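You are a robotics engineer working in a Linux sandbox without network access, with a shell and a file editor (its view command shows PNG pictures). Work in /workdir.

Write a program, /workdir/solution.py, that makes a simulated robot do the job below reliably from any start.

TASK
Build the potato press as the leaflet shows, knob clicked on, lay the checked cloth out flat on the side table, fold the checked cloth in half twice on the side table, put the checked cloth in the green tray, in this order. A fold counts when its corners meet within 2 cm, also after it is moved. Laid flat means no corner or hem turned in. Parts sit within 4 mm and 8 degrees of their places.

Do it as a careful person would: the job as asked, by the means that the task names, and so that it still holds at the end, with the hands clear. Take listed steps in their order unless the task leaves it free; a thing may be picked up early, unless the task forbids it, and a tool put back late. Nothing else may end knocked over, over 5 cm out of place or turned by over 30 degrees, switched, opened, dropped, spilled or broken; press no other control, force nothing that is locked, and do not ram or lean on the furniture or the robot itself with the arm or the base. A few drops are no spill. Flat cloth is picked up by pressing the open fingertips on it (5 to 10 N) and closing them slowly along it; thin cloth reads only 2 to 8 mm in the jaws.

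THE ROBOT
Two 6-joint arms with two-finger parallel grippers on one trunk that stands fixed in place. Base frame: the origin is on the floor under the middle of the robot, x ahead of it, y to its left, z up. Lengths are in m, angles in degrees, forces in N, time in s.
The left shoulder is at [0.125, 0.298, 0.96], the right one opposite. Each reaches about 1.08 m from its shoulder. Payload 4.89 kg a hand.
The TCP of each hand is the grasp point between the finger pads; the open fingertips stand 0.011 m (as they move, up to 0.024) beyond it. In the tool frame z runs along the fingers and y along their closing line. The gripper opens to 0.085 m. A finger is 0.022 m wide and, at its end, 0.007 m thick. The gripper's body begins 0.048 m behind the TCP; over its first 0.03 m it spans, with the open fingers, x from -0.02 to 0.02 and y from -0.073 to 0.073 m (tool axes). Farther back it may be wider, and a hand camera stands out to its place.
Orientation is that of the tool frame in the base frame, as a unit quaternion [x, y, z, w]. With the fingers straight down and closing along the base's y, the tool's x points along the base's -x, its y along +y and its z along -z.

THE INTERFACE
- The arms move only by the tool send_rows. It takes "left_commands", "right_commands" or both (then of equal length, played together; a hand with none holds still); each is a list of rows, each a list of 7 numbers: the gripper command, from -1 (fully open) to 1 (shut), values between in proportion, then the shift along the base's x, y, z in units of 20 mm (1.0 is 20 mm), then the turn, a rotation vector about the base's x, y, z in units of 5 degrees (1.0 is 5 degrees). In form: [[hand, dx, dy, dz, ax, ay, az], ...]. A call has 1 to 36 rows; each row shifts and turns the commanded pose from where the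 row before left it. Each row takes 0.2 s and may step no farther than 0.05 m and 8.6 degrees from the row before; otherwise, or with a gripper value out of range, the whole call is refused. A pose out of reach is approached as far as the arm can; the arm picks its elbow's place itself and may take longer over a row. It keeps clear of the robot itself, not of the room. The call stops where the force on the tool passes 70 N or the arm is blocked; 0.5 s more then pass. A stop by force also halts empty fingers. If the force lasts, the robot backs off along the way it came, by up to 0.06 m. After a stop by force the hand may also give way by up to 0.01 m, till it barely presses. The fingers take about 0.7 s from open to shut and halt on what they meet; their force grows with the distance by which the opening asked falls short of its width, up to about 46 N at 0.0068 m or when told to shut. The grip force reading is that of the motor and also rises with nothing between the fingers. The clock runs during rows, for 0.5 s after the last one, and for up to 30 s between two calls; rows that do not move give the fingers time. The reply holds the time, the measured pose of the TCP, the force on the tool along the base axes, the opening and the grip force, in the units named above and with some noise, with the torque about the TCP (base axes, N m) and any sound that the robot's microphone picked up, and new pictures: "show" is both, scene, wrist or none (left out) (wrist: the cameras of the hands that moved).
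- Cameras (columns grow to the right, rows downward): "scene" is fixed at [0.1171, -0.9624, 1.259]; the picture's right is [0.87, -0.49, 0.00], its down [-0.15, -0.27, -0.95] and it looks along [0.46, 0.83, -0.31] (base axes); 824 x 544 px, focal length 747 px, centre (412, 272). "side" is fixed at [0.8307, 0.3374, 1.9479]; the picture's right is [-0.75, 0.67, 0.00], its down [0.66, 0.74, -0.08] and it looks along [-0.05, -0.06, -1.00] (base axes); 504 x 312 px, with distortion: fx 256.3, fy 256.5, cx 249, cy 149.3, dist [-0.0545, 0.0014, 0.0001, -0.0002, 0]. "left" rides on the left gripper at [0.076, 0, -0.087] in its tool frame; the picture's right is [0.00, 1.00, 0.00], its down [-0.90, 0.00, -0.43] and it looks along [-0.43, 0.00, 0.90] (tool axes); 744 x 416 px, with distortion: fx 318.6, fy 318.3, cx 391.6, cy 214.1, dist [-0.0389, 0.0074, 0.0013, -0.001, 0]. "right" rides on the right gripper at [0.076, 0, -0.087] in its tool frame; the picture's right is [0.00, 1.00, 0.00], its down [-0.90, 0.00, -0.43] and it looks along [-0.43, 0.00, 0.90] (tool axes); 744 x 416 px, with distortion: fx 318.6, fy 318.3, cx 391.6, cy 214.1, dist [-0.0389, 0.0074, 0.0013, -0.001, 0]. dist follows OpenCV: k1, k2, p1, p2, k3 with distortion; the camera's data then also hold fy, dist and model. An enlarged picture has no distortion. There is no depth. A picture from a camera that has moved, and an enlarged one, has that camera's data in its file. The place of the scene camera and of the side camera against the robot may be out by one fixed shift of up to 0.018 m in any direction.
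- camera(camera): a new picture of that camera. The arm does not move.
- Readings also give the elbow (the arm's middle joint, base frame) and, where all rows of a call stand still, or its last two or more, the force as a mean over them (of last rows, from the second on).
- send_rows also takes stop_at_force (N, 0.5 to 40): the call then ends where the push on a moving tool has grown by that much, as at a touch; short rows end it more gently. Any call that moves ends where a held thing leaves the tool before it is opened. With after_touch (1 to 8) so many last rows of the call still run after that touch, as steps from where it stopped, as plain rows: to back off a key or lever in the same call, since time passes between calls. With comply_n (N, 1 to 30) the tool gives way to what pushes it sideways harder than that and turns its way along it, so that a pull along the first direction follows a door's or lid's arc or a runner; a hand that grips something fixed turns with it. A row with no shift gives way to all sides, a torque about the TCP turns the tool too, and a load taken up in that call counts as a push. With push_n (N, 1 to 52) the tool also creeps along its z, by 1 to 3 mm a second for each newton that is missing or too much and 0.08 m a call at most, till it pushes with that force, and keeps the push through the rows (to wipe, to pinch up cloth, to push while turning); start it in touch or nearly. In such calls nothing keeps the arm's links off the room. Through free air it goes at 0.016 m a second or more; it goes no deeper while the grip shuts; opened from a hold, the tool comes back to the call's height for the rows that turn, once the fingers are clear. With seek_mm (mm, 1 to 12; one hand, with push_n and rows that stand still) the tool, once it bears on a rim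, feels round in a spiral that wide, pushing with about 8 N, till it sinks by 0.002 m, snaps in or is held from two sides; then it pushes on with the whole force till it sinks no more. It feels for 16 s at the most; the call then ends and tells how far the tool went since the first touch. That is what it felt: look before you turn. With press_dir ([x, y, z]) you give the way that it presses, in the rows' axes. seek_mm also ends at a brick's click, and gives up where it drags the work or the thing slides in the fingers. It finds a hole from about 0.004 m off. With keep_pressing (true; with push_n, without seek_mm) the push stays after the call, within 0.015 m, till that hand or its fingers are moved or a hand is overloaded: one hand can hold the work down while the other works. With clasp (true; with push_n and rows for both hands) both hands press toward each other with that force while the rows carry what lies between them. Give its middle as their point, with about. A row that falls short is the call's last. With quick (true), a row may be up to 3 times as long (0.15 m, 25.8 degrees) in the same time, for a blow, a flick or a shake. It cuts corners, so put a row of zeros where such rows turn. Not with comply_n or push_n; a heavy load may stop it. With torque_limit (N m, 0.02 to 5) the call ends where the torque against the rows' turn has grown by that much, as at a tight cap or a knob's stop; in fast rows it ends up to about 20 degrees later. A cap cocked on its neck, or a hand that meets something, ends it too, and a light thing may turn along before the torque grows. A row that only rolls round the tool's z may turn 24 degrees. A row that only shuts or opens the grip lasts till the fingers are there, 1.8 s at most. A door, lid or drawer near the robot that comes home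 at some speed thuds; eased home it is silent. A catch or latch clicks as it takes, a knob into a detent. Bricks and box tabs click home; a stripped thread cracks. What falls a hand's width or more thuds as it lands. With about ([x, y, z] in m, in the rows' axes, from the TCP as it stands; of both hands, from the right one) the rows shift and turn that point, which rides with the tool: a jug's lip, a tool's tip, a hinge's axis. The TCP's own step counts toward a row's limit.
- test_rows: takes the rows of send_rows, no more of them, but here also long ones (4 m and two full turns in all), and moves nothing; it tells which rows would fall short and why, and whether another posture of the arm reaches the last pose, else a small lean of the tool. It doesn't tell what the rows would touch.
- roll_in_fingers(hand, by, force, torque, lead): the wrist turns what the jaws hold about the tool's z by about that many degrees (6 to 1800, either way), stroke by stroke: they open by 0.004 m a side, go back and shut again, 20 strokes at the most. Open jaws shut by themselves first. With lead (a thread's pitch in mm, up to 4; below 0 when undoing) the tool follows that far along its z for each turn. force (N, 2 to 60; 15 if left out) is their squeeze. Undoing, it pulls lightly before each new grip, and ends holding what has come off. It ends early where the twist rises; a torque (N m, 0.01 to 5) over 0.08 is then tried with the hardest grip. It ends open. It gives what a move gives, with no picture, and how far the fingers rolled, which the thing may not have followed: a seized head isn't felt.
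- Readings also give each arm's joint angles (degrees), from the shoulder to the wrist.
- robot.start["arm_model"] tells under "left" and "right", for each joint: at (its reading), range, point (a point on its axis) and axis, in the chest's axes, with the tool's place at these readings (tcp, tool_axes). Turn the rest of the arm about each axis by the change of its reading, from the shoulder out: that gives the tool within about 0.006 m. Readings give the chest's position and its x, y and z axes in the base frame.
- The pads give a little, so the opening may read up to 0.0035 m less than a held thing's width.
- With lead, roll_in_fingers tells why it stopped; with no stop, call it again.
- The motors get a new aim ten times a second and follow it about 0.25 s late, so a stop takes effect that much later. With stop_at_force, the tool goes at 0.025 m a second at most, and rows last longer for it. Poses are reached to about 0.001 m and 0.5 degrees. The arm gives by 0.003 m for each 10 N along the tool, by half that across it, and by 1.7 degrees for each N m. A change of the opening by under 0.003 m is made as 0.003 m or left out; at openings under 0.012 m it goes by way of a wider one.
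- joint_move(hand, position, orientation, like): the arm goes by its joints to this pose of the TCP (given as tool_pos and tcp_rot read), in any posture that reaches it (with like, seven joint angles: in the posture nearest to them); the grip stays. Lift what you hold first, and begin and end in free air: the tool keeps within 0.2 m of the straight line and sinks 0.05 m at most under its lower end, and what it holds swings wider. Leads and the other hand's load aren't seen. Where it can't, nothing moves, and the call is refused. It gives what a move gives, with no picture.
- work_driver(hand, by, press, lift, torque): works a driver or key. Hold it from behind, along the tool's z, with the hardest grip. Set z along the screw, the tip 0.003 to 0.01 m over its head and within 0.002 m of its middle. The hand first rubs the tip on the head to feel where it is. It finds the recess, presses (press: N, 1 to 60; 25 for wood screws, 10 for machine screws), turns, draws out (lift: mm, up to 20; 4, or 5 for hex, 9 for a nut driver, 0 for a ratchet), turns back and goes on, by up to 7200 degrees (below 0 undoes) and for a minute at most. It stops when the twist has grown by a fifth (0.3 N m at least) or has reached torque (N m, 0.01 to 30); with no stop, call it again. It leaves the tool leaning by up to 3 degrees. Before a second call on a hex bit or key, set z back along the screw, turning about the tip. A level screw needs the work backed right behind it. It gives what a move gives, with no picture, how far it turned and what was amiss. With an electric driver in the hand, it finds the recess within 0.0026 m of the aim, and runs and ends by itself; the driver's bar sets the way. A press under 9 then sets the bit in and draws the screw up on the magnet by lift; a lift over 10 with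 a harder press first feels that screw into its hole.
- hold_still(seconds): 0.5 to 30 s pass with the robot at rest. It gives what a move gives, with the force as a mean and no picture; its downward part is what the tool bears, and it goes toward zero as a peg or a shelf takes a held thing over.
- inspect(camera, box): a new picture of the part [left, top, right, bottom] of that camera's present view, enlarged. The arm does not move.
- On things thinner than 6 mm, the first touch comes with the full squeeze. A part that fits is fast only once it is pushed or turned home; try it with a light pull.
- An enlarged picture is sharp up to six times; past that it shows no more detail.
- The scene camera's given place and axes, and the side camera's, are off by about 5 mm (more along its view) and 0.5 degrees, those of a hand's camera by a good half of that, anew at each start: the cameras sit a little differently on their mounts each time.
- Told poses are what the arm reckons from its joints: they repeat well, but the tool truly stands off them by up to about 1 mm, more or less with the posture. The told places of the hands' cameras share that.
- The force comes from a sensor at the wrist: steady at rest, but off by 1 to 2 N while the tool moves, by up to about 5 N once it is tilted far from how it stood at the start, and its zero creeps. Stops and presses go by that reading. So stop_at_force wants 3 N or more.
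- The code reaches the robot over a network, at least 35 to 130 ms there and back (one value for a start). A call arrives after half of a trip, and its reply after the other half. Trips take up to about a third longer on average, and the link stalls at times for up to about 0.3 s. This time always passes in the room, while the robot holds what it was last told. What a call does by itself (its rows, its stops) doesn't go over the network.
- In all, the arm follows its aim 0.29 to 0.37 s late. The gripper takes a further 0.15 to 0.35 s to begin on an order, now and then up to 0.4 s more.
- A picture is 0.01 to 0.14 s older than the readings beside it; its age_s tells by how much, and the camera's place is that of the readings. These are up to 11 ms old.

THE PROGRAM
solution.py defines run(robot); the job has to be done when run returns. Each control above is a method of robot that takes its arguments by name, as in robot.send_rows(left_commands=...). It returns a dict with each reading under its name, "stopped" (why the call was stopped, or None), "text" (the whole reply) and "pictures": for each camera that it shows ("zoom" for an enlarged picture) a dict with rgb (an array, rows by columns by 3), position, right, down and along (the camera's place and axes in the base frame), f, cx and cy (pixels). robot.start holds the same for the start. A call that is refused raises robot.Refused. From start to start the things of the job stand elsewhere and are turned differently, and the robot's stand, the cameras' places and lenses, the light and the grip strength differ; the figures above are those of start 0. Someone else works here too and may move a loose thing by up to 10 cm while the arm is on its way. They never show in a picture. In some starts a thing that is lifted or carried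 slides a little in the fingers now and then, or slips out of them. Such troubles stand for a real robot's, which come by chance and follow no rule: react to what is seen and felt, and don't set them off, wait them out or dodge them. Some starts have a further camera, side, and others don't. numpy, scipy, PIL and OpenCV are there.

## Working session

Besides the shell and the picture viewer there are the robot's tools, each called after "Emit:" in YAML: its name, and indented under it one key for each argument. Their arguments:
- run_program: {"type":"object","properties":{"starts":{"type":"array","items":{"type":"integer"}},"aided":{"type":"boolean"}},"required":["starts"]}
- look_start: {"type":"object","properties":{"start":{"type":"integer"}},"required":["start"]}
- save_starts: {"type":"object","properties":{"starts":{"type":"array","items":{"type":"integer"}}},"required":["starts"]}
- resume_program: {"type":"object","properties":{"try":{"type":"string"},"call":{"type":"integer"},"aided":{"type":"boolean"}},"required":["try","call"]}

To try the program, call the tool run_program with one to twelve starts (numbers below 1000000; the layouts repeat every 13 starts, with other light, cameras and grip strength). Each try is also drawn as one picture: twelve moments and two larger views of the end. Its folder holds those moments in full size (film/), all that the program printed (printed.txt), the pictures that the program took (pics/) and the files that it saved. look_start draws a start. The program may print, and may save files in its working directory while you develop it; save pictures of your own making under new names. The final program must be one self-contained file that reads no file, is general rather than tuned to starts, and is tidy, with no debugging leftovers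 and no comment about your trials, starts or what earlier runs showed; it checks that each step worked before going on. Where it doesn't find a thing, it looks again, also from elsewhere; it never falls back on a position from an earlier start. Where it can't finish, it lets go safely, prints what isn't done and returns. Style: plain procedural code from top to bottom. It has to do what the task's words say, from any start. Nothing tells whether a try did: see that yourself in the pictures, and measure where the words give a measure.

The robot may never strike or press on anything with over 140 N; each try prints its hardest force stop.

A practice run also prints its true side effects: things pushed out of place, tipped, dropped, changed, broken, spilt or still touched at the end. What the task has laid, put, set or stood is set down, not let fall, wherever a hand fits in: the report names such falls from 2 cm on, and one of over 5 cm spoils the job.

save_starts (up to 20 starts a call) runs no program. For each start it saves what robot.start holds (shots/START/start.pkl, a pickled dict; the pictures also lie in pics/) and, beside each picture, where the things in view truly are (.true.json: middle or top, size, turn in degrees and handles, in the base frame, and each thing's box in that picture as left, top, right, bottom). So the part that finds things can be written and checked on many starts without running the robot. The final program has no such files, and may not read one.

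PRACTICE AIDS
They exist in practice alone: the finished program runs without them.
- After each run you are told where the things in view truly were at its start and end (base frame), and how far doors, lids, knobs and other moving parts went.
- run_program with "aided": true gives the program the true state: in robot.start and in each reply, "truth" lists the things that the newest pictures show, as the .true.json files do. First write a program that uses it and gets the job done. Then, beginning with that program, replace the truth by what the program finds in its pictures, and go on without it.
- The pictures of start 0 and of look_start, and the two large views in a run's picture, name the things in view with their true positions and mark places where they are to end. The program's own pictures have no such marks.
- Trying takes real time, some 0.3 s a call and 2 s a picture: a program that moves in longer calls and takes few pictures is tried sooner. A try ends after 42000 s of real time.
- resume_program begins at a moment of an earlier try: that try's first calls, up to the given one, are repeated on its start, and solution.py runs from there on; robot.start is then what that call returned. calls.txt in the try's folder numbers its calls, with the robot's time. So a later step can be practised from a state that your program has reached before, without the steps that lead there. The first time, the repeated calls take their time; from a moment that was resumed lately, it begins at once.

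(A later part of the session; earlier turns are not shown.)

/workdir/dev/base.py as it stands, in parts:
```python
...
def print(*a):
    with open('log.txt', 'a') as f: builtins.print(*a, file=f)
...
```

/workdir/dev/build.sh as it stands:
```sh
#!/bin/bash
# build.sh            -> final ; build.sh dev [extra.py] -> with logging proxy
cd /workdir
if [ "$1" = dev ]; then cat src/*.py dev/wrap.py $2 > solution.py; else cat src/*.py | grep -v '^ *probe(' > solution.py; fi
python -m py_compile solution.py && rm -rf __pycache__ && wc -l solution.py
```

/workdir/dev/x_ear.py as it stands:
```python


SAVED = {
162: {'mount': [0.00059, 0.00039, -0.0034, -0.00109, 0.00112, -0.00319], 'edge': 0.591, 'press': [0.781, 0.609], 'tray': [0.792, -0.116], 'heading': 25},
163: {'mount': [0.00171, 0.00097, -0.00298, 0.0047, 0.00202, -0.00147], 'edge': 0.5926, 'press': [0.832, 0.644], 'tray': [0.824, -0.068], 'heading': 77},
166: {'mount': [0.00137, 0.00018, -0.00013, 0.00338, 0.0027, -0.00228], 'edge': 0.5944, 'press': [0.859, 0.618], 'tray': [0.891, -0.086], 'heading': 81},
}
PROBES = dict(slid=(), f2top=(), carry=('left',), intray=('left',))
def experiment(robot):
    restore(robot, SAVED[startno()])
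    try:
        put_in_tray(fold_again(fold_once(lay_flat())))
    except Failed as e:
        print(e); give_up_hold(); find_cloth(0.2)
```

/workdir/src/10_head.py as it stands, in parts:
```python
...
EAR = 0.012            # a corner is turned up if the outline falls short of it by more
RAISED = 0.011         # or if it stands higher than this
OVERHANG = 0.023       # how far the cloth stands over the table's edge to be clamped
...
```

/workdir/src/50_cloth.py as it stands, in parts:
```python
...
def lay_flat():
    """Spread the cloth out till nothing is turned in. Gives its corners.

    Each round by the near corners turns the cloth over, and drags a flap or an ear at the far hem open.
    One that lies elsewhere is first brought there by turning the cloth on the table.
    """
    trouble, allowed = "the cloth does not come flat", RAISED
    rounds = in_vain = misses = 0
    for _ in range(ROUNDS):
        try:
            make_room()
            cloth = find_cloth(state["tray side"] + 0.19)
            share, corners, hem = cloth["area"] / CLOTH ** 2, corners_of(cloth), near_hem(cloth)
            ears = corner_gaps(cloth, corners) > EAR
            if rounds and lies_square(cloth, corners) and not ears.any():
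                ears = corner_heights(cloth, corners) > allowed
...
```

```bash
cd /workdir && cat src/25_flat_vision.py src/60_run.py
```

```text
def greenness(seen):
    return seen[..., 1] - 0.5 * seen[..., 0]


def largest_patch(mask, xy, weights):
    """Outline and filled mask of the connected patch that holds the most weight."""
    mask = cv2.morphologyEx(mask.astype(np.uint8), cv2.MORPH_OPEN, np.ones((3, 3), np.uint8))
    count, labels = cv2.connectedComponents(mask)
    totals = np.bincount(labels.ravel(), weights.ravel(), count)[1:]
    if not totals.any():
        return np.zeros((0, 2)), np.zeros_like(mask)
    contours, _ = cv2.findContours(np.uint8(labels == 1 + np.argmax(totals)), cv2.RETR_EXTERNAL, cv2.CHAIN_APPROX_NONE)
    columns, rows = contours[0][:, 0].T
    return xy[rows, columns], cv2.drawContours(np.zeros_like(mask), contours, 0, 1, -1)


def front_edge(picture):
    """The x of the table's front edge: where the wood begins, seen from the robot."""
    xy = grid(picture["position"][:2], 0.2, 0.001)
    tints = colours(picture, xy, TABLE)[..., 0]
    shown = np.isfinite(tints).any(1)
    tint, x = np.nanmedian(tints[shown], axis=1), xy[shown, 0, 0]
    first = np.argmax(np.convolve(tint < 0.2, np.ones(12), "valid") == 12)
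    if first < 6:
        return None
    near = slice(first - 6, first + 7)
    return float(x[near][np.argmin(np.gradient(tint[near]))])


def tray_in(picture):
    """The tray's middle and the heading of its sides, or None."""
    xy = grid(picture["position"][:2] + 0.15 * picture["along"][:2], 0.4, 0.002)
    mask = greenness(np.nan_to_num(colours(picture, xy, TABLE + RIM))) > 0.15
    rim, _ = largest_patch(mask, xy, mask)
    if len(rim) < 100:
        return None
    middle, sides, angle = cv2.minAreaRect(rim.astype(np.float32))
    return (np.array(middle), angle) if np.abs(np.subtract(sides, TRAY)).max() < 0.02 else None


def cloth_in(picture, y):
    """The outline of the cloth about this y, its area, and how much of a small disc it covers at each point.

    That share is a half along a straight hem and a quarter at a square corner.
    """
    step = 0.001
    xy = grid((state["edge"] + 0.2, y), 0.36, step)
    seen = np.nan_to_num(colours(picture, xy, TABLE + 0.002))
    woven = (seen[..., 0] > 0.3) & (greenness(seen) < 0.06) & (xy[..., 0] > state["edge"])
    checks = cv2.erode(np.uint8(woven & (seen[..., 0] > 1.05)), np.ones((3, 3), np.uint8))
    woven &= cv2.distanceTransform(1 - checks, cv2.DIST_L2, 3) < 0.055 / step
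    hem, filled = largest_patch(woven, xy, checks)
    rows, columns = np.round((hem - xy[0, 0]) / step).astype(int).T
    return dict(hem=hem, cover=ring_mean(filled, 0, 0.018, step)[rows, columns], area=filled.sum() * step ** 2,
                middle=xy[filled > 0].mean(0) if len(hem) else None)


def hem_from(picture, place, toward):
    """The point, from a place on the cloth toward a heading, where its tint gives way to the wood's."""
    line = place + np.arange(-0.02, 0.09, 0.001)[:, None] * along(toward)
    band = line[:, None] + np.arange(-0.02, 0.02, 0.001)[:, None] * along(toward + 90)
    tint = colours(picture, band, TABLE + 0.005)[..., 0].mean(1)
    beyond = np.flatnonzero(tint < tint[:30].min() - 0.2)
    if not len(beyond):
        raise Failed("the cloth's hem is not where it should be")
    return line[beyond[0]]


def outmost_tip(cloth, toward, away_from=None):
    """The pointed part of the cloth's outline that sticks out farthest toward a heading."""
    score = cloth["hem"] @ along(toward) - 0.6 * np.maximum(cloth["cover"] - 0.34, 0)
    if away_from is not None:
        score[np.linalg.norm(cloth["hem"] - away_from, axis=1) < 0.06] = -np.inf
    near = np.linalg.norm(cloth["hem"] - cloth["hem"][np.argmax(score)], axis=1) < 0.008
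    return cloth["hem"][near][np.argmin(cloth["cover"][near])]


def on_hem(cloth, corner, outward):
    """A corner, shifted out to the line of the hem beside it, which it falls short of if it is turned up."""
    beside = cloth["hem"][np.linalg.norm(cloth["hem"] - corner, axis=1) < 0.045]
    short = ((beside - corner) @ outward).max()
    return corner + (short - 0.002) * outward if short > 0.008 else corner


def near_hem(cloth):
    """The left and right tip of a straight hem that faces the robot, or None."""
    for facing in (180, 160, -160, 140, -140):
        left, right = outmost_tip(cloth, facing - 45), outmost_tip(cloth, facing + 45)
        bearing = heading(left - right)
        bulge = ((cloth["hem"] - left) @ along(bearing + 90)).max()
        if 0.2 < distance(left, right) < CLOTH + 0.02 and bulge < 0.025 and abs(bearing - 90) < 50 and right[0] < state["edge"] + 0.28:
            return [on_hem(cloth, corner, along(bearing + 90)) for corner in (left, right)]
    return None


def corners_of(cloth):
    """Corners of the four straight lines that fit the outline: near right, near left, far left, far right."""
    middle, _, angle = cv2.minAreaRect(cloth["hem"].astype(np.float32))
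    lines = []
    for bearing in wrap(angle, 90) + np.array([-90, 180, 90, 0]):
        out, sideways = (cloth["hem"] - middle) @ along(bearing), (cloth["hem"] - middle) @ along(bearing + 90)
        on_side = (out > 0) & (np.abs(sideways) < 0.8 * np.abs(sideways).max())
        slope, offset = np.linalg.lstsq(np.vander(sideways[on_side], 2), out[on_side], rcond=None)[0]
        lines.append(np.append(along(bearing) - slope * along(bearing + 90), -offset))
    crossings = np.cross(lines, np.roll(lines, -1, axis=0))
    return middle + crossings[:, :2] / crossings[:, 2:]


def sides_of(corners):
    """Lengths of the near, left, far and right side."""
    return np.linalg.norm(corners - np.roll(corners, -1, axis=0), axis=1)


def corner_gaps(cloth, corners):
    """How far the outline falls short of each corner."""
    return np.linalg.norm(cloth["hem"][:, None] - corners, axis=2).min(0)


# ---------------------------------------------------------------- the job

def begin(robot):
    state.update({"robot": robot, "now": robot.start, "mount": np.zeros(6), "opening": dict.fromkeys(HANDS, OPEN),
                  "press": None, "axis": None, "ruled out": [], "taken from": None})
    state["camera"] = call("camera", camera="left")["pictures"]["left"], turn_of("left"), tcp("left")
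    park("right")


def clear_hands():
    for hand in reversed(HANDS):
        try:
            give_up_hold()
            park(hand)
        except Failed as reason:
            print(f"The {hand} hand is not parked:", reason)


def run(robot):
    done = 0
    try:
        begin(robot)
        calibrate()
        state["edge"] = search("table's edge", front_edge, ((0.72, 0.1),) + LOOKOUTS)
        build_press()
        done = 1
        find_tray()
        for attempts_left in reversed(range(ATTEMPTS)):
            done = 1
            corners = lay_flat()
            try:
                done = 2
                corners = fold_again(fold_once(corners))
                done = 3
                put_in_tray(corners)
                break
            except Failed:
                if not attempts_left:
                    raise
                give_up_hold()
        print("Done:", ", ".join(STEPS))
    except Failed as reason:
        print("Not done:", ", ".join(STEPS[done:]), f"({reason})")
    clear_hands()
```

```bash
cd /workdir && sed -i 's/^RAISED = 0.011 /RAISED = 0.0065/' src/10_head.py && grep -n "^RAISED" src/10_head.py && dev/build.sh dev dev/x_ear.py && sed -i 's/    rounds = in_vain = misses = 0/    rounds = in_vain = 1; misses = 0/' solution.py && grep -n "in_vain = 1; misses" solution.py
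```

```text
20:RAISED = 0.0065        # or if it stands higher than this
1395 solution.py
1118:    rounds = in_vain = 1; misses = 0
```

Emit:
resume_program:
  try: "036_start162"
  call: 281
  aided: true

```text
start 162: the program ran to its end; ended at 683 s after 94 calls; force stops 0; side effects: none; picture: runs/038_start162/film.png
truly, at the start (base frame, m): press beaker middle [0.797, 0.457, 0.777], turned -80.0 degrees; press sieve middle [0.877, 0.641, 0.775], turned -85.0 degrees; press plunger middle [0.697, 0.701, 0.789], turned 137.0 degrees; guide lid middle [0.657, 0.551, 0.751], turned -46.0 degrees; press knob middle [0.67, 0.332, 0.755], turned -8.0 degrees; checked cloth middle [0.827, 0.215, 0.76], its own corners [[0.733, 0.242, 0.746], [0.798, 0.165, 0.741], [0.935, 0.163, 0.741], [0.826, 0.347, 0.741]], 27% lying open; side table top [0.895, 0.25, 0.74], turned -90.0 degrees; cloth tray top [0.792, -0.116, 0.744], turned -65.0 degrees; green tray middle [0.792, -0.116, 0.752], turned -65.0 degrees
truly, at the end (base frame, m): press beaker middle [0.781, 0.609, 0.777], turned -83.0 degrees; press sieve middle [0.781, 0.609, 0.805], turned -122.0 degrees; guide lid middle [0.782, 0.608, 0.845], turned -88.0 degrees; press knob middle [0.782, 0.608, 0.873], turned -45.0 degrees; checked cloth middle [0.792, -0.104, 0.748], its own corners [[0.681, -0.074, 0.747], [0.687, -0.069, 0.748], [0.686, -0.07, 0.749], [0.689, -0.066, 0.745]], 27% lying open; side table top [0.895, 0.25, 0.74], turned -90.0 degrees; cloth tray top [0.79, -0.117, 0.744], turned -65.0 degrees; green tray middle [0.79, -0.117, 0.752], turned -65.0 degrees
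```

```bash
cd /workdir && grep -E "CLOTH|corner_heights|turn_round|take_corners|FAIL|OK fold|OK lay|OK put_in" runs/038_start162/log.txt | cut -c1-170
```

```text
CLOTH findcloth-layflatZ 1.0 [[962,405,4],[969,68,1],[632,62,1],[629,393,11]]
  505.2 #6 corner_heights/lay_flat/experiment 7 l [732,482,1131] F[0,0,0] w85.2  
OK corner_heights [] [0.002, 0.0069, 0.0026, 0.0026]
  507.8 #8 turn_round/lay_flat/experiment 7 l [673,347,939] F[0,1,0] w85.2  
  511.5 #9 reach_over/slide/turn_round 15 l [673,347,860] F[0,0,0] w0.0 r [914,118,860] F[0,0,0] w0.0  
  513.1 #10 reach_over/slide/turn_round 4 l [673,348,772] F[0,1,1] w0.0 r [915,117,771] F[1,0,0] w0.0  
  515.0 #11 set_on_table/slide/turn_round 6 l [672,347,745] F[0,1,1] w0.0 r [915,117,745] F[1,0,1] w0.0  
  521.9 #13 slide/turn_round/lay_flat 21 l [908,387,741] F[-2,1,7] w0.0 r [675,150,741] F[2,-1,7] w0.0  
  523.0 #14 slide/turn_round/lay_flat 2 l [909,387,778] F[0,0,0] w0.0 r [674,150,777] F[0,1,0] w0.0  
OK turn_round [] 
CLOTH findcloth-layflatZ 1.0 [[964,106,4],[628,95,3],[618,431,1],[954,432,10]]
  535.9 #22 corner_heights/lay_flat/experiment 7 l [726,514,1132] F[0,0,1] w85.2  
OK corner_heights [] [0.0032, 0.0015, 0.0072, 0.0015]
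OK lay_flat [] 
CLOTH findcloth-foldonceZ 0.51 [[946,239,1],[608,239,1],[605,239,2],[940,237,13]]
OK fold_once [] 
CLOTH slid 0.51 [[946,239,1],[608,239,1],[605,239,2],[940,237,13]]
CLOTH f2top 0.31 [[619,222,7],[797,237,146],[798,237,148],[629,227,1]]
CLOTH findcloth-foldagainZ 0.26 [[619,222,3],[625,225,4],[622,224,5],[629,227,1]]
OK fold_again [] 
CLOTH slid 0.26 [[619,222,3],[625,225,4],[622,224,5],[629,227,1]]
CLOTH carry 0.09 [[851,3,200],[854,7,198],[852,6,202],[858,10,193]]
CLOTH intray 0.25 [[696,-68,33],[699,-64,29],[698,-64,32],[700,-62,23]]
CLOTH findcloth-putintrayZ 0.27 [[681,-74,7],[687,-69,8],[686,-70,9],[689,-66,5]]
OK put_in_tray [] 
```

```bash
cd /workdir && dev/build.sh && cat dev/mock2.py | head -80
```

```text
1291 solution.py
"""dry run of the whole program: kinematics only, perception patched"""
import sys, pickle, json, numpy as np, os, glob
sys.path.insert(0,'/workdir/dev')
from vis import start
import kin
exec(''.join(open(f).read() for f in sorted(glob.glob('/workdir/src/*.py'))))
def probe(*a): pass
def stance(picture, name, near, rise=0.0, search=0.015): return outline(picture, name, near, rise, search)[0], 'upright'
def fz(hand, point, turn):
    fingers = turn.apply([0, 0, 1]); wrist = point - (0.242 + TIP) * fingers - ARM_BASE[hand]
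    swing = heading(wrist) + SIDE[hand] * np.degrees(np.arcsin(0.134 / np.hypot(*wrist[:2])))
    e = wrist - 0.1 * unit(np.cross(fingers, np.append(along(swing + 90), 0))) + ARM_BASE[hand]
    return e[2] - TABLE if e[0] > 0.52 else 1
class Robot:
    class Refused(Exception): pass
    def __init__(s, n):
        s.start, s.T = start(n); s.r = dict(s.start, stopped=None, text='snap'); s.calls = 0; s.worst = {}; s.lim = {}; s.q = {h: kin.track(h, [(np.array(s.start[h + '_tool_pos']), Rotation.from_quat(s.start[h + '_tcp_rot']))], tip=0)[0][0] for h in HANDS}
    def send_rows(s, left_commands=None, right_commands=None, **kw):
        r = s.r = dict(s.r, stopped=None); s.calls += 1
        f = sys._getframe(1); who = []
        while f: who.append(f.f_code.co_name); f = f.f_back
        who = [w for w in who if w not in ('send', 'move', 'call', 'set_fingers') and w[0] != '<']
        if left_commands and right_commands: assert len(left_commands) == len(right_commands)
        for h, rows in (('left', left_commands), ('right', right_commands)):
            if not rows: continue
            assert 1 <= len(rows) <= 36; json.dumps(rows)
            p = np.array(r[h + '_tool_pos']); R = Rotation.from_quat(r[h + '_tcp_rot'])
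            for w in rows:
                assert -1 <= w[0] <= 1 and np.linalg.norm(w[1:4]) * .02 <= .05 + 1e-9 and np.linalg.norm(w[4:]) * 5 <= 8.6, w
                p = p + np.array(w[1:4]) * .02; R = Rotation.from_rotvec(np.array(w[4:]) * 5, degrees=True) * R
                sl = spare_reach(h, p + R.apply([0, 0, TIP]), R); lean = np.degrees(np.arccos(min(1, -R.apply([0, 0, 1])[2])))
                q, e = kin.ik(h, p, R.as_matrix(), s.q[h]); s.q[h] = q; mg, j = kin.margin(h, q)
                if mg < 4 or e > 0.002: s.lim[(who[0], h[0], j)] = min(s.lim.get((who[0], h[0], j), (99, 0)), (round(mg), round(1000 * e)))
                k = (who[0], h[0]); o = s.worst.get(k, (1, 0, 1, 1)); s.worst[k] = (min(o[0], sl), max(o[1], lean), min(o[2], 0.816 - sl), min(o[3], fz(h, p + R.apply([0, 0, TIP]), R)))
            if who[0] == 'put_on' and 'stop_at_force' in kw and (s.__dict__.update(tg=not s.__dict__.get('tg', False)) or not s.tg): p[2] += 0.008; r['stopped'] = 'asked'
            r[h + '_tool_pos'] = p.tolist(); r[h + '_tcp_rot'] = R.as_quat().tolist()
            held = PARTS[s.part]['width'] if 'build_press' in who else 0.005 if 'fold_again' in who else 0.0024
            r[h + '_grip_width'] = max(held, (1 - rows[-1][0]) * .0425)
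        r['clock'] += 0.5 + 0.2 * len(left_commands or right_commands)
        return r
    def camera(s, camera): return dict(s.r, pictures={camera: s.start['pictures'][camera]})
    def inspect(s, camera, box):
        assert box[0] < box[2] and box[1] < box[3], box; json.dumps(box)
        return dict(s.r, pictures={'zoom': s.start['pictures'][camera]})
NM=dict(beaker='press beaker',sieve='press sieve',plunger='press plunger',lid='guide lid',knob='press knob')
def spot(p, name, rise=0, near=None, avoid=()):
    if rise == 0 and name in PARTS and sys._getframe(1).f_locals.get('name') == name: R.part = name
    return np.array(R.T[NM.get(name, 'press beaker') if rise == 0 else 'press beaker']['centre'][:2]), 1
def outline(p, name, m, rise=0, search=0, size_error=0): return np.array(m), 1, None
def mount_error(v, m): return np.zeros(6), 0
def front_edge(p): return 0.594
def tray_in(p): t = R.T['cloth tray']; return np.array(t['top'][:2]), t['yaw']
def hem_from(p, place, toward): return place + 0.05 * along(toward)
def poly(P):
    P = np.array(P); hem = np.concatenate([np.linspace(a, b, 300) for a, b in zip(P, np.roll(P, -1, 0))])
    return dict(hem=hem, cover=np.full(len(hem), .25), area=cv2.contourArea(P.astype(np.float32)), middle=P.mean(0))
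def box(x, y, a, b): return poly([(x, y), (x, y + b), (x + a, y + b), (x + a, y)])
def cloth_in(p, z=0):
    f = sys._getframe(1); who = []
    while f: who.append(f.f_code.co_name); f = f.f_back
    s = state['tray side']
    if 'fold_once' in who: return box(0.61, s + 0.04, 0.337, 0.17)
    if 'fold_again' in who: return box(0.612, s + 0.04, 0.172, 0.17)
    if 'put_in_tray' in who: return box(*(state['tray'] - 0.085), 0.17, 0.17)
    if 'corner_height' in who: return box(0.617, s + 0.022, 0.333, 0.333)
    R.looks += 1
    if R.looks <= 2:
        C = np.array(R.T['checked cloth']['own_corners'])[:, :2]
        if distance(C[0], C[3]) < 0.18: C[3] += 0.11 * along(70)
        return poly(C)
    if R.looks == 3: return box(0.65, s + 0.05, 0.333, 0.3)
    if R.looks in (4, 5): return box(0.65, s + 0.03, 0.3, 0.333)
    if R.looks in (6, 7, 8): return box(0.62, s + 0.03, 0.333, 0.28)
    if R.looks == 9: return box(0.594, s + 0.03, 0.2, 0.33)
    if R.looks == 10: return poly([(0.7, s + 0.05), (0.62, s + 0.37), (0.85, s + 0.37), (0.9, s + 0.1)])
    return box(0.617, s + 0.022, 0.333, 0.333)
for n in (map(int, sys.argv[1:]) if sys.argv[1:] else range(13)):
    R = Robot(n); R.looks = 0; R.part = 'lid'; state.clear(); run(R)
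    print(n, 'calls', R.calls, 't %.0f' % R.r['clock'], 'side %.3f' % state['tray side'], ' '.join('%s.%s:%d/%d/z%d' % (k[0], k[1], v[0] * 1000, v[1], v[3] * 1000) for k, v in R.worst.items() if v[0] < 0.002 or v[3] < 0.13), R.lim)
```

```bash
cd /workdir && sed -i "s/if 'corner_height' in who/if 'corner_heights' in who/" dev/mock2.py && timeout 500 python dev/mock2.py 0 4 11 2>&1 | cut -c1-330
```

```text
Done: build the press, lay the cloth flat, fold it twice, put it in the tray
0 calls 231 t 410 side -0.033  {}
Done: build the press, lay the cloth flat, fold it twice, put it in the tray
4 calls 231 t 415 side 0.063  {}
Done: build the press, lay the cloth flat, fold it twice, put it in the tray
11 calls 231 t 418 side 0.046  {}
```

```bash
cd /workdir && cp solution.py /tmp/solution_039.py && rm -rf /tmp/src_039 && cp -r src /tmp/src_039 && grep -c "probe" solution.py
```

```text
0
```

Emit:
run_program:
  starts: [168,169,170,171,172,173,174,175,176,177,178,179]

```text
start 168: the program ran to its end; ended at 431 s after 238 calls; force stops 0; side effects: none; picture: runs/039_start168/film.png
truly, at the start (base frame, m): press beaker middle [0.874, 0.477, 0.777], turned -55.0 degrees; press sieve middle [0.862, 0.625, 0.775], turned -125.0 degrees; press plunger middle [0.718, 0.646, 0.789], turned -44.0 degrees; guide lid middle [0.717, 0.504, 0.751], turned -90.0 degrees; press knob middle [0.673, 0.352, 0.755], turned 111.0 degrees; checked cloth middle [0.818, 0.135, 0.766], its own corners [[0.751, 0.177, 0.748], [0.785, 0.082, 0.741], [0.913, 0.059, 0.744], [0.792, 0.207, 0.78]], 19% lying open; side table top [0.895, 0.2, 0.74], turned -90.0 degrees; cloth tray top [0.925, -0.111, 0.744], turned -69.0 degrees
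truly, at the end (base frame, m): press beaker middle [0.852, 0.609, 0.777], turned -56.0 degrees; press sieve middle [0.852, 0.608, 0.805], turned -145.0 degrees; press plunger middle [0.853, 0.607, 0.822], turned -79.0 degrees; guide lid middle [0.852, 0.607, 0.845], turned -125.0 degrees; press knob middle [0.853, 0.607, 0.873], turned 76.0 degrees; checked cloth middle [0.929, -0.105, 0.748], its own corners [[0.829, -0.063, 0.75], [0.826, -0.059, 0.749], [0.823, -0.058, 0.745], [0.834, -0.063, 0.759]], 27% lying open; side table top [0.895, 0.2, 0.74], turned -90.0 degrees; cloth tray top [0.925, -0.111, 0.744], turned -69.0 degrees
truly, parts that move: door lever turns from 0 (shut) to 40 (open) degrees: -0 at the start, -0 to -0 on the way, -0 at the end
Done: build the press, lay the cloth flat, fold it twice, put it in the tray

start 169: the program ran to its end; ended at 539 s after 298 calls; force stops 0; side effects: none; picture: runs/039_start169/film.png
truly, at the start (base frame, m): press beaker middle [0.871, 0.436, 0.777], turned 27.0 degrees; press sieve middle [0.883, 0.665, 0.775], turned -50.0 degrees; press plunger middle [0.741, 0.639, 0.789], turned 76.0 degrees; guide lid middle [0.746, 0.454, 0.751], turned -90.0 degrees; press knob middle [0.671, 0.362, 0.755], turned -75.0 degrees; checked cloth middle [0.858, 0.165, 0.759], its own corners [[0.773, 0.204, 0.749], [0.833, 0.106, 0.741], [0.955, 0.112, 0.741], [0.897, 0.312, 0.741]], 28% lying open; side table top [0.895, 0.2, 0.74], turned -90.0 degrees; cloth tray top [0.909, -0.182, 0.744], turned -58.0 degrees; door middle [0.2, 0.972, 0.999], turned to 0.0 degrees (shut 0.0, open 100.0); door lever middle [0.489, 0.972, 1.021], turned to -0.0 degrees (shut 0.0, open 40.0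)
truly, at the end (base frame, m): press beaker middle [0.851, 0.547, 0.777], turned 27.0 degrees; press sieve middle [0.852, 0.545, 0.805], turned -85.0 degrees; press plunger middle [0.853, 0.545, 0.822], turned 42.0 degrees; guide lid middle [0.853, 0.545, 0.845], turned -170.0 degrees; press knob middle [0.853, 0.545, 0.873], turned -110.0 degrees; checked cloth middle [0.91, -0.171, 0.748], its own corners [[0.796, -0.151, 0.751], [0.803, -0.153, 0.749], [0.8, -0.159, 0.748], [0.807, -0.146, 0.745]], 27% lying open; side table top [0.895, 0.2, 0.74], turned -90.0 degrees; cloth tray top [0.908, -0.183, 0.744], turned -58.0 degrees
truly, parts that move: door turns from 0 (shut) to 100 (open) degrees: 0 at the start, 0 to 0 on the way, 0 at the end; door lever turns from 0 (shut) to 40 (open) degrees: -0 at the start, -0 to -0 on the way, -0 at the end
Done: build the press, lay the cloth flat, fold it twice, put it in the tray

start 170: the program ran to its end; ended at 458 s after 238 calls; force stops 0; side effects: none; picture: runs/039_start170/film.png
truly, at the start (base frame, m): press beaker middle [0.868, 0.509, 0.777], turned 35.0 degrees; press sieve middle [0.884, 0.684, 0.775], turned -173.0 degrees; press plunger middle [0.764, 0.662, 0.789], turned 48.0 degrees; guide lid middle [0.738, 0.516, 0.751], turned -85.0 degrees; press knob middle [0.851, 0.386, 0.755], turned 57.0 degrees; checked cloth middle [0.905, 0.207, 0.76], its own corners [[0.807, 0.223, 0.75], [0.872, 0.164, 0.741], [0.994, 0.139, 0.741], [0.984, 0.364, 0.747]], 32% lying open; cloth tray top [0.868, -0.178, 0.744], turned -65.0 degrees; door lever middle [0.489, 0.972, 1.021], turned to -0.0 degrees (shut 0.0, open 40.0)
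truly, at the end (base frame, m): press beaker middle [0.862, 0.55, 0.777], turned 33.0 degrees; press sieve middle [0.863, 0.549, 0.805], turned 149.0 degrees; press plunger middle [0.864, 0.549, 0.822], turned 10.0 degrees; guide lid middle [0.864, 0.548, 0.845], turned -123.0 degrees; press knob middle [0.864, 0.549, 0.873], turned -71.0 degrees; checked cloth middle [0.872, -0.167, 0.748], its own corners [[0.768, -0.131, 0.749], [0.765, -0.13, 0.748], [0.763, -0.13, 0.745], [0.771, -0.128, 0.75]], 27% lying open; side table top [0.895, 0.2, 0.74], turned -90.0 degrees; cloth tray top [0.868, -0.179, 0.744], turned -65.0 degrees; green tray middle [0.868, -0.179, 0.752], turned -65.0 degrees
truly, parts that move: door lever turns from 0 (shut) to 40 (open) degrees: -0 at the start, -0 to -0 on the way, -0 at the end
Done: build the press, lay the cloth flat, fold it twice, put it in the tray

start 171: the program ran to its end; ended at 651 s after 346 calls; force stops 0; side effects: none; picture: runs/039_start171/film.png
truly, at the start (base frame, m): press beaker middle [0.781, 0.367, 0.777], turned -83.0 degrees; press sieve middle [0.876, 0.505, 0.775], turned -29.0 degrees; press plunger middle [0.739, 0.72, 0.789], turned -128.0 degrees; guide lid middle [0.718, 0.555, 0.751], turned -119.0 degrees; press knob middle [0.641, 0.39, 0.755], turned -62.0 degrees; checked cloth middle [0.922, 0.186, 0.76], its own corners [[0.837, 0.209, 0.761], [0.894, 0.136, 0.741], [1.01, 0.121, 0.741], [0.973, 0.35, 0.741]], 29% lying open; side table top [0.895, 0.2, 0.74], turned -90.0 degrees; cloth tray top [0.865, -0.164, 0.744], turned -71.0 degrees; green tray middle [0.865, -0.164, 0.752], turned -71.0 degrees
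truly, at the end (base frame, m): press beaker middle [0.781, 0.555, 0.777], turned -83.0 degrees; press sieve middle [0.781, 0.554, 0.805], turned -65.0 degrees; press plunger middle [0.782, 0.555, 0.822], turned -164.0 degrees; guide lid middle [0.781, 0.554, 0.845], turned -154.0 degrees; press knob middle [0.782, 0.555, 0.873], turned -97.0 degrees; checked cloth middle [0.868, -0.157, 0.748], its own corners [[0.767, -0.111, 0.75], [0.77, -0.111, 0.748], [0.76, -0.121, 0.747], [0.768, -0.11, 0.745]], 27% lying open; side table top [0.895, 0.2, 0.74], turned -90.0 degrees; cloth tray top [0.865, -0.164, 0.744], turned -71.0 degrees; green tray middle [0.865, -0.164, 0.752], turned -71.0 degrees
truly, parts that move: door lever turns from 0 (shut) to 40 (open) degrees: -0 at the start, -0 to -0 on the way, -0 at the end
Done: build the press, lay the cloth flat, fold it twice, put it in the tray

start 172: the program ran to its end; ended at 439 s after 238 calls; force stops 0; side effects: none; picture: runs/039_start172/film.png
truly, at the start (base frame, m): press beaker middle [0.817, 0.53, 0.777], turned 169.0 degrees; press sieve middle [0.876, 0.699, 0.775], turned 37.0 degrees; press plunger middle [0.726, 0.694, 0.789], turned 96.0 degrees; guide lid middle [0.646, 0.539, 0.751], turned -51.0 degrees; press knob middle [0.812, 0.414, 0.755], turned -63.0 degrees; checked cloth middle [0.887, 0.206, 0.762], its own corners [[0.796, 0.22, 0.749], [0.854, 0.148, 0.741], [0.96, 0.128, 0.741], [0.965, 0.355, 0.762]], 29% lying open; side table top [0.895, 0.2, 0.74], turned -90.0 degrees; cloth tray top [0.848, -0.153, 0.744], turned -117.0 degrees; door lever middle [0.489, 0.972, 1.021], turned to -0.0 degrees (shut 0.0, open 40.0)
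truly, at the end (base frame, m): press beaker middle [0.811, 0.573, 0.777], turned 167.0 degrees; press sieve middle [0.811, 0.573, 0.805], turned -1.0 degrees; press plunger middle [0.813, 0.573, 0.822], turned 63.0 degrees; guide lid middle [0.812, 0.573, 0.845], turned -87.0 degrees; press knob middle [0.813, 0.573, 0.873], turned 161.0 degrees; checked cloth middle [0.855, -0.15, 0.747], its own corners [[0.812, -0.05, 0.748], [0.815, -0.044, 0.747], [0.813, -0.044, 0.745], [0.821, -0.049, 0.75]], 27% lying open; side table top [0.895, 0.2, 0.74], turned -90.0 degrees; cloth tray top [0.848, -0.153, 0.744], turned -117.0 degrees; green tray middle [0.848, -0.153, 0.752], turned -117.0 degrees
truly, parts that move: door lever turns from 0 (shut) to 40 (open) degrees: -0 at the start, -0 to -0 on the way, -0 at the end
Done: build the press, lay the cloth flat, fold it twice, put it in the tray

start 173: the program ran to its end; ended at 536 s after 284 calls; force stops 0; side effects: none; picture: runs/039_start173/film.png
truly, at the start (base frame, m): press beaker middle [0.765, 0.409, 0.777], turned 36.0 degrees; press sieve middle [0.895, 0.639, 0.775], turned -49.0 degrees; press plunger middle [0.773, 0.607, 0.789], turned 90.0 degrees; guide lid middle [0.663, 0.625, 0.751], turned -162.0 degrees; press knob middle [0.652, 0.451, 0.755], turned 24.0 degrees; checked cloth middle [0.819, 0.183, 0.76], its own corners [[0.744, 0.226, 0.741], [0.78, 0.135, 0.741], [0.916, 0.113, 0.741], [0.9, 0.333, 0.741]], 31% lying open; side table top [0.895, 0.2, 0.74], turned -90.0 degrees; cloth tray top [0.889, -0.061, 0.744], turned -97.0 degrees
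truly, at the end (base frame, m): press beaker middle [0.784, 0.641, 0.777], turned 31.0 degrees; press sieve middle [0.784, 0.639, 0.805], turned -104.0 degrees; press plunger middle [0.784, 0.638, 0.822], turned 65.0 degrees; guide lid middle [0.784, 0.637, 0.845], turned 158.0 degrees; press knob middle [0.784, 0.638, 0.873], turned -16.0 degrees; checked cloth middle [0.893, -0.058, 0.748], its own corners [[0.822, 0.03, 0.747], [0.827, 0.028, 0.746], [0.814, 0.023, 0.746], [0.827, 0.027, 0.745]], 26% lying open; side table top [0.895, 0.2, 0.74], turned -90.0 degrees; cloth tray top [0.889, -0.061, 0.744], turned -96.0 degrees
truly, parts that move: door lever turns from 0 (shut) to 40 (open) degrees: -0 at the start, -0 to -0 on the way, -0 at the end
Done: build the press, lay the cloth flat, fold it twice, put it in the tray

start 174: the program ran to its end; ended at 392 s after 224 calls; force stops 0; side effects: none; picture: runs/039_start174/film.png
truly, at the start (base frame, m): press beaker middle [0.765, 0.416, 0.777], turned -2.0 degrees; press sieve middle [0.872, 0.634, 0.775], turned -108.0 degrees; press plunger middle [0.683, 0.685, 0.789], turned -19.0 degrees; guide lid middle [0.737, 0.556, 0.751], turned -87.0 degrees; press knob middle [0.665, 0.354, 0.755], turned -13.0 degrees; checked cloth middle [0.857, 0.148, 0.759], its own corners [[0.764, 0.157, 0.75], [0.812, 0.087, 0.741], [0.938, 0.07, 0.741], [0.903, 0.309, 0.741]], 28% lying open; side table top [0.895, 0.2, 0.74], turned -90.0 degrees; cloth tray top [0.894, -0.114, 0.744], turned -99.0 degrees
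truly, at the end (base frame, m): press beaker middle [0.782, 0.593, 0.777], turned -1.0 degrees; press sieve middle [0.781, 0.592, 0.805], turned -142.0 degrees; press plunger middle [0.782, 0.59, 0.822], turned -53.0 degrees; guide lid middle [0.782, 0.59, 0.845], turned -122.0 degrees; press knob middle [0.782, 0.59, 0.873], turned -107.0 degrees; checked cloth middle [0.897, -0.105, 0.747], its own corners [[0.824, -0.019, 0.749], [0.824, -0.021, 0.747], [0.822, -0.019, 0.745], [0.831, -0.019, 0.752]], 26% lying open; side table top [0.895, 0.2, 0.74], turned -90.0 degrees; cloth tray top [0.891, -0.113, 0.744], turned -99.0 degrees
truly, parts that move: door lever turns from 0 (shut) to 40 (open) degrees: -0 at the start, -0 to -0 on the way, -0 at the end
Done: build the press, lay the cloth flat, fold it twice, put it in the tray

start 175: the program ran to its end; ended at 581 s after 325 calls; force stops 0; side effects: none; picture: runs/039_start175/film.png
truly, at the start (base frame, m): press beaker middle [0.797, 0.457, 0.777], turned -80.0 degrees; press sieve middle [0.877, 0.641, 0.775], turned -85.0 degrees; press plunger middle [0.697, 0.701, 0.789], turned 137.0 degrees; guide lid middle [0.657, 0.551, 0.751], turned -46.0 degrees; press knob middle [0.67, 0.332, 0.755], turned -8.0 degrees; checked cloth middle [0.827, 0.215, 0.76], its own corners [[0.733, 0.242, 0.746], [0.798, 0.165, 0.741], [0.935, 0.163, 0.741], [0.826, 0.347, 0.741]], 27% lying open; side table top [0.895, 0.25, 0.74], turned -90.0 degrees; cloth tray top [0.792, -0.116, 0.744], turned -65.0 degrees; green tray middle [0.792, -0.116, 0.752], turned -65.0 degrees
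truly, at the end (base frame, m): press beaker middle [0.781, 0.608, 0.777], turned -79.0 degrees; press sieve middle [0.782, 0.606, 0.805], turned -118.0 degrees; press plunger middle [0.782, 0.606, 0.822], turned 103.0 degrees; guide lid middle [0.782, 0.606, 0.845], turned -79.0 degrees; press knob middle [0.782, 0.606, 0.873], turned -42.0 degrees; checked cloth middle [0.796, -0.109, 0.747], its own corners [[0.69, -0.075, 0.749], [0.69, -0.071, 0.746], [0.688, -0.072, 0.745], [0.699, -0.072, 0.751]], 27% lying open; side table top [0.895, 0.25, 0.74], turned -90.0 degrees; cloth tray top [0.792, -0.116, 0.744], turned -65.0 degrees; green tray middle [0.792, -0.116, 0.752], turned -65.0 degrees
truly, parts that move: door lever turns from 0 (shut) to 40 (open) degrees: -0 at the start, -0 to -0 on the way, -0 at the end
Done: build the press, lay the cloth flat, fold it twice, put it in the tray

start 176: the program ran to its end; ended at 588 s after 304 calls; force stops 0; side effects: none; picture: runs/039_start176/film.png
truly, at the start (base frame, m): press beaker middle [0.867, 0.447, 0.777], turned -80.0 degrees; press sieve middle [0.904, 0.587, 0.775], turned -84.0 degrees; press plunger middle [0.79, 0.657, 0.789], turned -11.0 degrees; guide lid middle [0.74, 0.393, 0.751], turned 11.0 degrees; press knob middle [0.657, 0.511, 0.755], turned 64.0 degrees; checked cloth middle [0.847, 0.15, 0.765], its own corners [[0.778, 0.184, 0.741], [0.834, 0.091, 0.741], [0.926, 0.085, 0.741], [0.846, 0.266, 0.764]], 18% lying open; cloth tray top [0.826, -0.07, 0.744], turned -104.0 degrees; green tray middle [0.826, -0.07, 0.752], turned -104.0 degrees
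truly, at the end (base frame, m): press beaker middle [0.833, 0.645, 0.777], turned -80.0 degrees; press sieve middle [0.834, 0.644, 0.805], turned -89.0 degrees; press plunger middle [0.834, 0.645, 0.822], turned -47.0 degrees; guide lid middle [0.833, 0.644, 0.845], turned -68.0 degrees; press knob middle [0.834, 0.645, 0.873], turned 28.0 degrees; checked cloth middle [0.83, -0.066, 0.748], its own corners [[0.77, 0.03, 0.753], [0.774, 0.028, 0.748], [0.763, 0.026, 0.746], [0.779, 0.03, 0.745]], 27% lying open; side table top [0.895, 0.2, 0.74], turned -90.0 degrees; cloth tray top [0.825, -0.07, 0.744], turned -104.0 degrees; green tray middle [0.825, -0.07, 0.752], turned -104.0 degrees
truly, parts that move: door lever turns from 0 (shut) to 40 (open) degrees: -0 at the start, -0 to -0 on the way, -0 at the end
Done: build the press, lay the cloth flat, fold it twice, put it in the tray

start 177: the program ran to its end; ended at 423 s after 236 calls; force stops 0; side effects: none; picture: runs/039_start177/film.png
truly, at the start (base frame, m): press beaker middle [0.9, 0.45, 0.777], turned -45.0 degrees; press sieve middle [0.899, 0.63, 0.775], turned -164.0 degrees; press plunger middle [0.696, 0.642, 0.789], turned 173.0 degrees; guide lid middle [0.69, 0.422, 0.751], turned 70.0 degrees; press knob middle [0.789, 0.468, 0.755], turned 10.0 degrees; checked cloth middle [0.862, 0.168, 0.761], its own corners [[0.777, 0.213, 0.752], [0.827, 0.123, 0.741], [0.923, 0.07, 0.741], [0.964, 0.298, 0.741]], 30% lying open; side table top [0.895, 0.2, 0.74], turned -90.0 degrees; cloth tray top [0.858, -0.165, 0.744], turned -116.0 degrees; door lever middle [0.489, 0.972, 1.021], turned to -0.0 degrees (shut 0.0, open 40.0)
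truly, at the end (base frame, m): press beaker middle [0.883, 0.56, 0.777], turned -47.0 degrees; press sieve middle [0.884, 0.558, 0.805], turned 155.0 degrees; press plunger middle [0.885, 0.558, 0.822], turned 136.0 degrees; guide lid middle [0.885, 0.558, 0.845], turned -39.0 degrees; press knob middle [0.885, 0.558, 0.873], turned -41.0 degrees; checked cloth middle [0.862, -0.162, 0.748], its own corners [[0.822, -0.058, 0.748], [0.823, -0.057, 0.747], [0.823, -0.053, 0.745], [0.826, -0.061, 0.75]], 27% lying open; side table top [0.895, 0.2, 0.74], turned -90.0 degrees; cloth tray top [0.856, -0.163, 0.744], turned -116.0 degrees; green tray middle [0.856, -0.163, 0.752], turned -116.0 degrees
truly, parts that move: door lever turns from 0 (shut) to 40 (open) degrees: -0 at the start, -0 to -0 on the way, -0 at the end
Done: build the press, lay the cloth flat, fold it twice, put it in the tray

start 178: the program ran to its end; ended at 529 s after 290 calls; force stops 0; side effects: none; picture: runs/039_start178/film.png
truly, at the start (base frame, m): press beaker middle [0.878, 0.494, 0.777], turned -58.0 degrees; press sieve middle [0.882, 0.663, 0.775], turned -1.0 degrees; press plunger middle [0.745, 0.585, 0.789], turned -90.0 degrees; guide lid middle [0.708, 0.346, 0.751], turned 179.0 degrees; press knob middle [0.666, 0.676, 0.755], turned -113.0 degrees; checked cloth middle [0.828, 0.141, 0.762], its own corners [[0.738, 0.175, 0.748], [0.795, 0.091, 0.741], [0.908, 0.054, 0.741], [0.908, 0.291, 0.741]], 31% lying open; side table top [0.895, 0.2, 0.74], turned -90.0 degrees; cloth tray top [0.839, -0.081, 0.744], turned -94.0 degrees; green tray middle [0.839, -0.081, 0.752], turned -94.0 degrees
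truly, at the end (base frame, m): press beaker middle [0.854, 0.623, 0.777], turned -56.0 degrees; press sieve middle [0.854, 0.622, 0.805], turned -48.0 degrees; press plunger middle [0.854, 0.622, 0.822], turned -169.0 degrees; guide lid middle [0.854, 0.621, 0.845], turned 146.0 degrees; press knob middle [0.854, 0.622, 0.873], turned -145.0 degrees; checked cloth middle [0.846, -0.071, 0.748], its own corners [[0.768, 0.011, 0.749], [0.77, 0.01, 0.747], [0.763, 0.004, 0.747], [0.775, 0.011, 0.745]], 26% lying open; side table top [0.895, 0.2, 0.74], turned -90.0 degrees; cloth tray top [0.838, -0.081, 0.744], turned -94.0 degrees
truly, parts that move: door lever turns from 0 (shut) to 40 (open) degrees: -0 at the start, -0 to -0 on the way, -0 at the end
Done: build the press, lay the cloth flat, fold it twice, put it in the tray

start 179: the program ran to its end; ended at 415 s after 224 calls; force stops 0; side effects: none; picture: runs/039_start179/film.png
truly, at the start (base frame, m): press beaker middle [0.886, 0.443, 0.777], turned -88.0 degrees; press sieve middle [0.908, 0.598, 0.775], turned -135.0 degrees; press plunger middle [0.776, 0.543, 0.789], turned -99.0 degrees; guide lid middle [0.714, 0.41, 0.751], turned -15.0 degrees; press knob middle [0.66, 0.645, 0.755], turned -79.0 degrees; checked cloth middle [0.907, 0.173, 0.76], its own corners [[0.812, 0.186, 0.741], [0.896, 0.115, 0.741], [1.013, 0.124, 0.741], [0.911, 0.348, 0.741]], 35% lying open; side table top [0.895, 0.2, 0.74], turned -90.0 degrees; cloth tray top [0.891, -0.086, 0.744], turned -99.0 degrees
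truly, at the end (base frame, m): press beaker middle [0.854, 0.621, 0.777], turned -89.0 degrees; press sieve middle [0.854, 0.62, 0.805], turned 178.0 degrees; press plunger middle [0.856, 0.621, 0.822], turned -92.0 degrees; guide lid middle [0.855, 0.62, 0.845], turned -50.0 degrees; press knob middle [0.856, 0.621, 0.873], turned -115.0 degrees; checked cloth middle [0.897, -0.081, 0.748], its own corners [[0.828, 0.001, 0.75], [0.823, 0.006, 0.749], [0.824, 0.009, 0.745], [0.829, 0.002, 0.752]], 27% lying open; side table top [0.895, 0.2, 0.74], turned -90.0 degrees; cloth tray top [0.891, -0.086, 0.744], turned -99.0 degrees
Done: build the press, lay the cloth flat, fold it twice, put it in the tray
```

```bash
cd /workdir && cat > /tmp/g39.py <<'E'
import numpy as np, itertools
C={168:[[0.829,-0.063,0.75],[0.826,-0.059,0.749],[0.823,-0.058,0.745],[0.834,-0.063,0.759]],
169:[[0.796,-0.151,0.751],[0.803,-0.153,0.749],[0.8,-0.159,0.748],[0.807,-0.146,0.745]],
170:[[0.768,-0.131,0.749],[0.765,-0.13,0.748],[0.763,-0.13,0.745],[0.771,-0.128,0.75]],
171:[[0.767,-0.111,0.75],[0.77,-0.111,0.748],[0.76,-0.121,0.747],[0.768,-0.11,0.745]],
172:[[0.812,-0.05,0.748],[0.815,-0.044,0.747],[0.813,-0.044,0.745],[0.821,-0.049,0.75]],
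173:[[0.822,0.03,0.747],[0.827,0.028,0.746],[0.814,0.023,0.746],[0.827,0.027,0.745]],
174:[[0.824,-0.019,0.749],[0.824,-0.021,0.747],[0.822,-0.019,0.745],[0.831,-0.019,0.752]],
175:[[0.69,-0.075,0.749],[0.69,-0.071,0.746],[0.688,-0.072,0.745],[0.699,-0.072,0.751]],
176:[[0.77,0.03,0.753],[0.774,0.028,0.748],[0.763,0.026,0.746],[0.779,0.03,0.745]],
177:[[0.822,-0.058,0.748],[0.823,-0.057,0.747],[0.823,-0.053,0.745],[0.826,-0.061,0.75]],
178:[[0.768,0.011,0.749],[0.77,0.01,0.747],[0.763,0.004,0.747],[0.775,0.011,0.745]],
179:[[0.828,0.001,0.75],[0.823,0.006,0.749],[0.824,0.009,0.745],[0.829,0.002,0.752]]}
B={168:([.874,.477],[[.852,.609],[.852,.608],[.853,.607],[.852,.607],[.853,.607]]),169:([.871,.436],[[.851,.547],[.852,.545],[.853,.545],[.853,.545],[.853,.545]]),
170:([.868,.509],[[.862,.55],[.863,.549],[.864,.549],[.864,.548],[.864,.549]]),171:([.781,.367],[[.781,.555],[.781,.554],[.782,.555],[.781,.554],[.782,.555]]),
172:([.817,.53],[[.811,.573],[.811,.573],[.813,.573],[.812,.573],[.813,.573]]),173:([.765,.409],[[.784,.641],[.784,.639],[.784,.638],[.784,.637],[.784,.638]]),
174:([.765,.416],[[.782,.593],[.781,.592],[.782,.59],[.782,.59],[.782,.59]]),175:([.797,.457],[[.781,.608],[.782,.606],[.782,.606],[.782,.606],[.782,.606]]),
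176:([.867,.447],[[.833,.645],[.834,.644],[.834,.645],[.833,.644],[.834,.645]]),177:([.9,.45],[[.883,.56],[.884,.558],[.885,.558],[.885,.558],[.885,.558]]),
178:([.878,.494],[[.854,.623],[.854,.622],[.854,.622],[.854,.621],[.854,.622]]),179:([.886,.443],[[.854,.621],[.854,.62],[.856,.621],[.855,.62],[.856,.621]])}
for s,c in C.items():
    c=np.array(c); b0,P=B[s]; P=np.array(P)
    print(s,'gap3D %.1f'%(1000*max(np.linalg.norm(a-b) for a,b in itertools.combinations(c,2))),'off beaker',np.round(1000*np.linalg.norm(P[1:]-P[0],axis=1),1),'press moved %.0f'%(1000*np.linalg.norm(P[0]-b0)))
E
python /tmp/g39.py; cmp solution.py /tmp/solution_039.py && echo same; for s in 168 169 170 171 172 173 174 175 176 177 178 179; do echo -n "$s: "; cat runs/039_start$s/printed.txt | tr '\n' '|' | cut -c1-200; echo; done; ls runs/039_start168
```

```text
168 gap3D 18.5 off beaker [1.  2.2 2.  2.2] press moved 134
169 gap3D 15.1 off beaker [2.2 2.8 2.8 2.8] press moved 113
170 gap3D 9.6 off beaker [1.4 2.2 2.8 2.2] press moved 41
171 gap3D 14.2 off beaker [1. 1. 1. 1.] press moved 188
172 gap3D 10.7 off beaker [0. 2. 1. 2.] press moved 43
173 gap3D 13.9 off beaker [2. 3. 4. 3.] press moved 233
174 gap3D 11.4 off beaker [1.4 3.  3.  3. ] press moved 178
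175 gap3D 12.5 off beaker [2.2 2.2 2.2 2.2] press moved 152
176 gap3D 16.5 off beaker [1.4 1.  1.  1. ] press moved 201
177 gap3D 9.9 off beaker [2.2 2.8 2.8 2.8] press moved 111
178 gap3D 14.0 off beaker [1. 1. 2. 1.] press moved 131
179 gap3D 11.1 off beaker [1.  2.  1.4 2. ] press moved 181
same
168: Done: build the press, lay the cloth flat, fold it twice, put it in the tray|

169: Done: build the press, lay the cloth flat, fold it twice, put it in the tray|

170: Done: build the press, lay the cloth flat, fold it twice, put it in the tray|

171: Done: build the press, lay the cloth flat, fold it twice, put it in the tray|

172: Done: build the press, lay the cloth flat, fold it twice, put it in the tray|

173: Done: build the press, lay the cloth flat, fold it twice, put it in the tray|

174: Done: build the press, lay the cloth flat, fold it twice, put it in the tray|

175: Done: build the press, lay the cloth flat, fold it twice, put it in the tray|

176: Done: build the press, lay the cloth flat, fold it twice, put it in the tray|

177: Done: build the press, lay the cloth flat, fold it twice, put it in the tray|

178: Done: build the press, lay the cloth flat, fold it twice, put it in the tray|

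179: Done: build the press, lay the cloth flat, fold it twice, put it in the tray|

calls.txt
film
film.png
pics
printed.txt
solution.py
```

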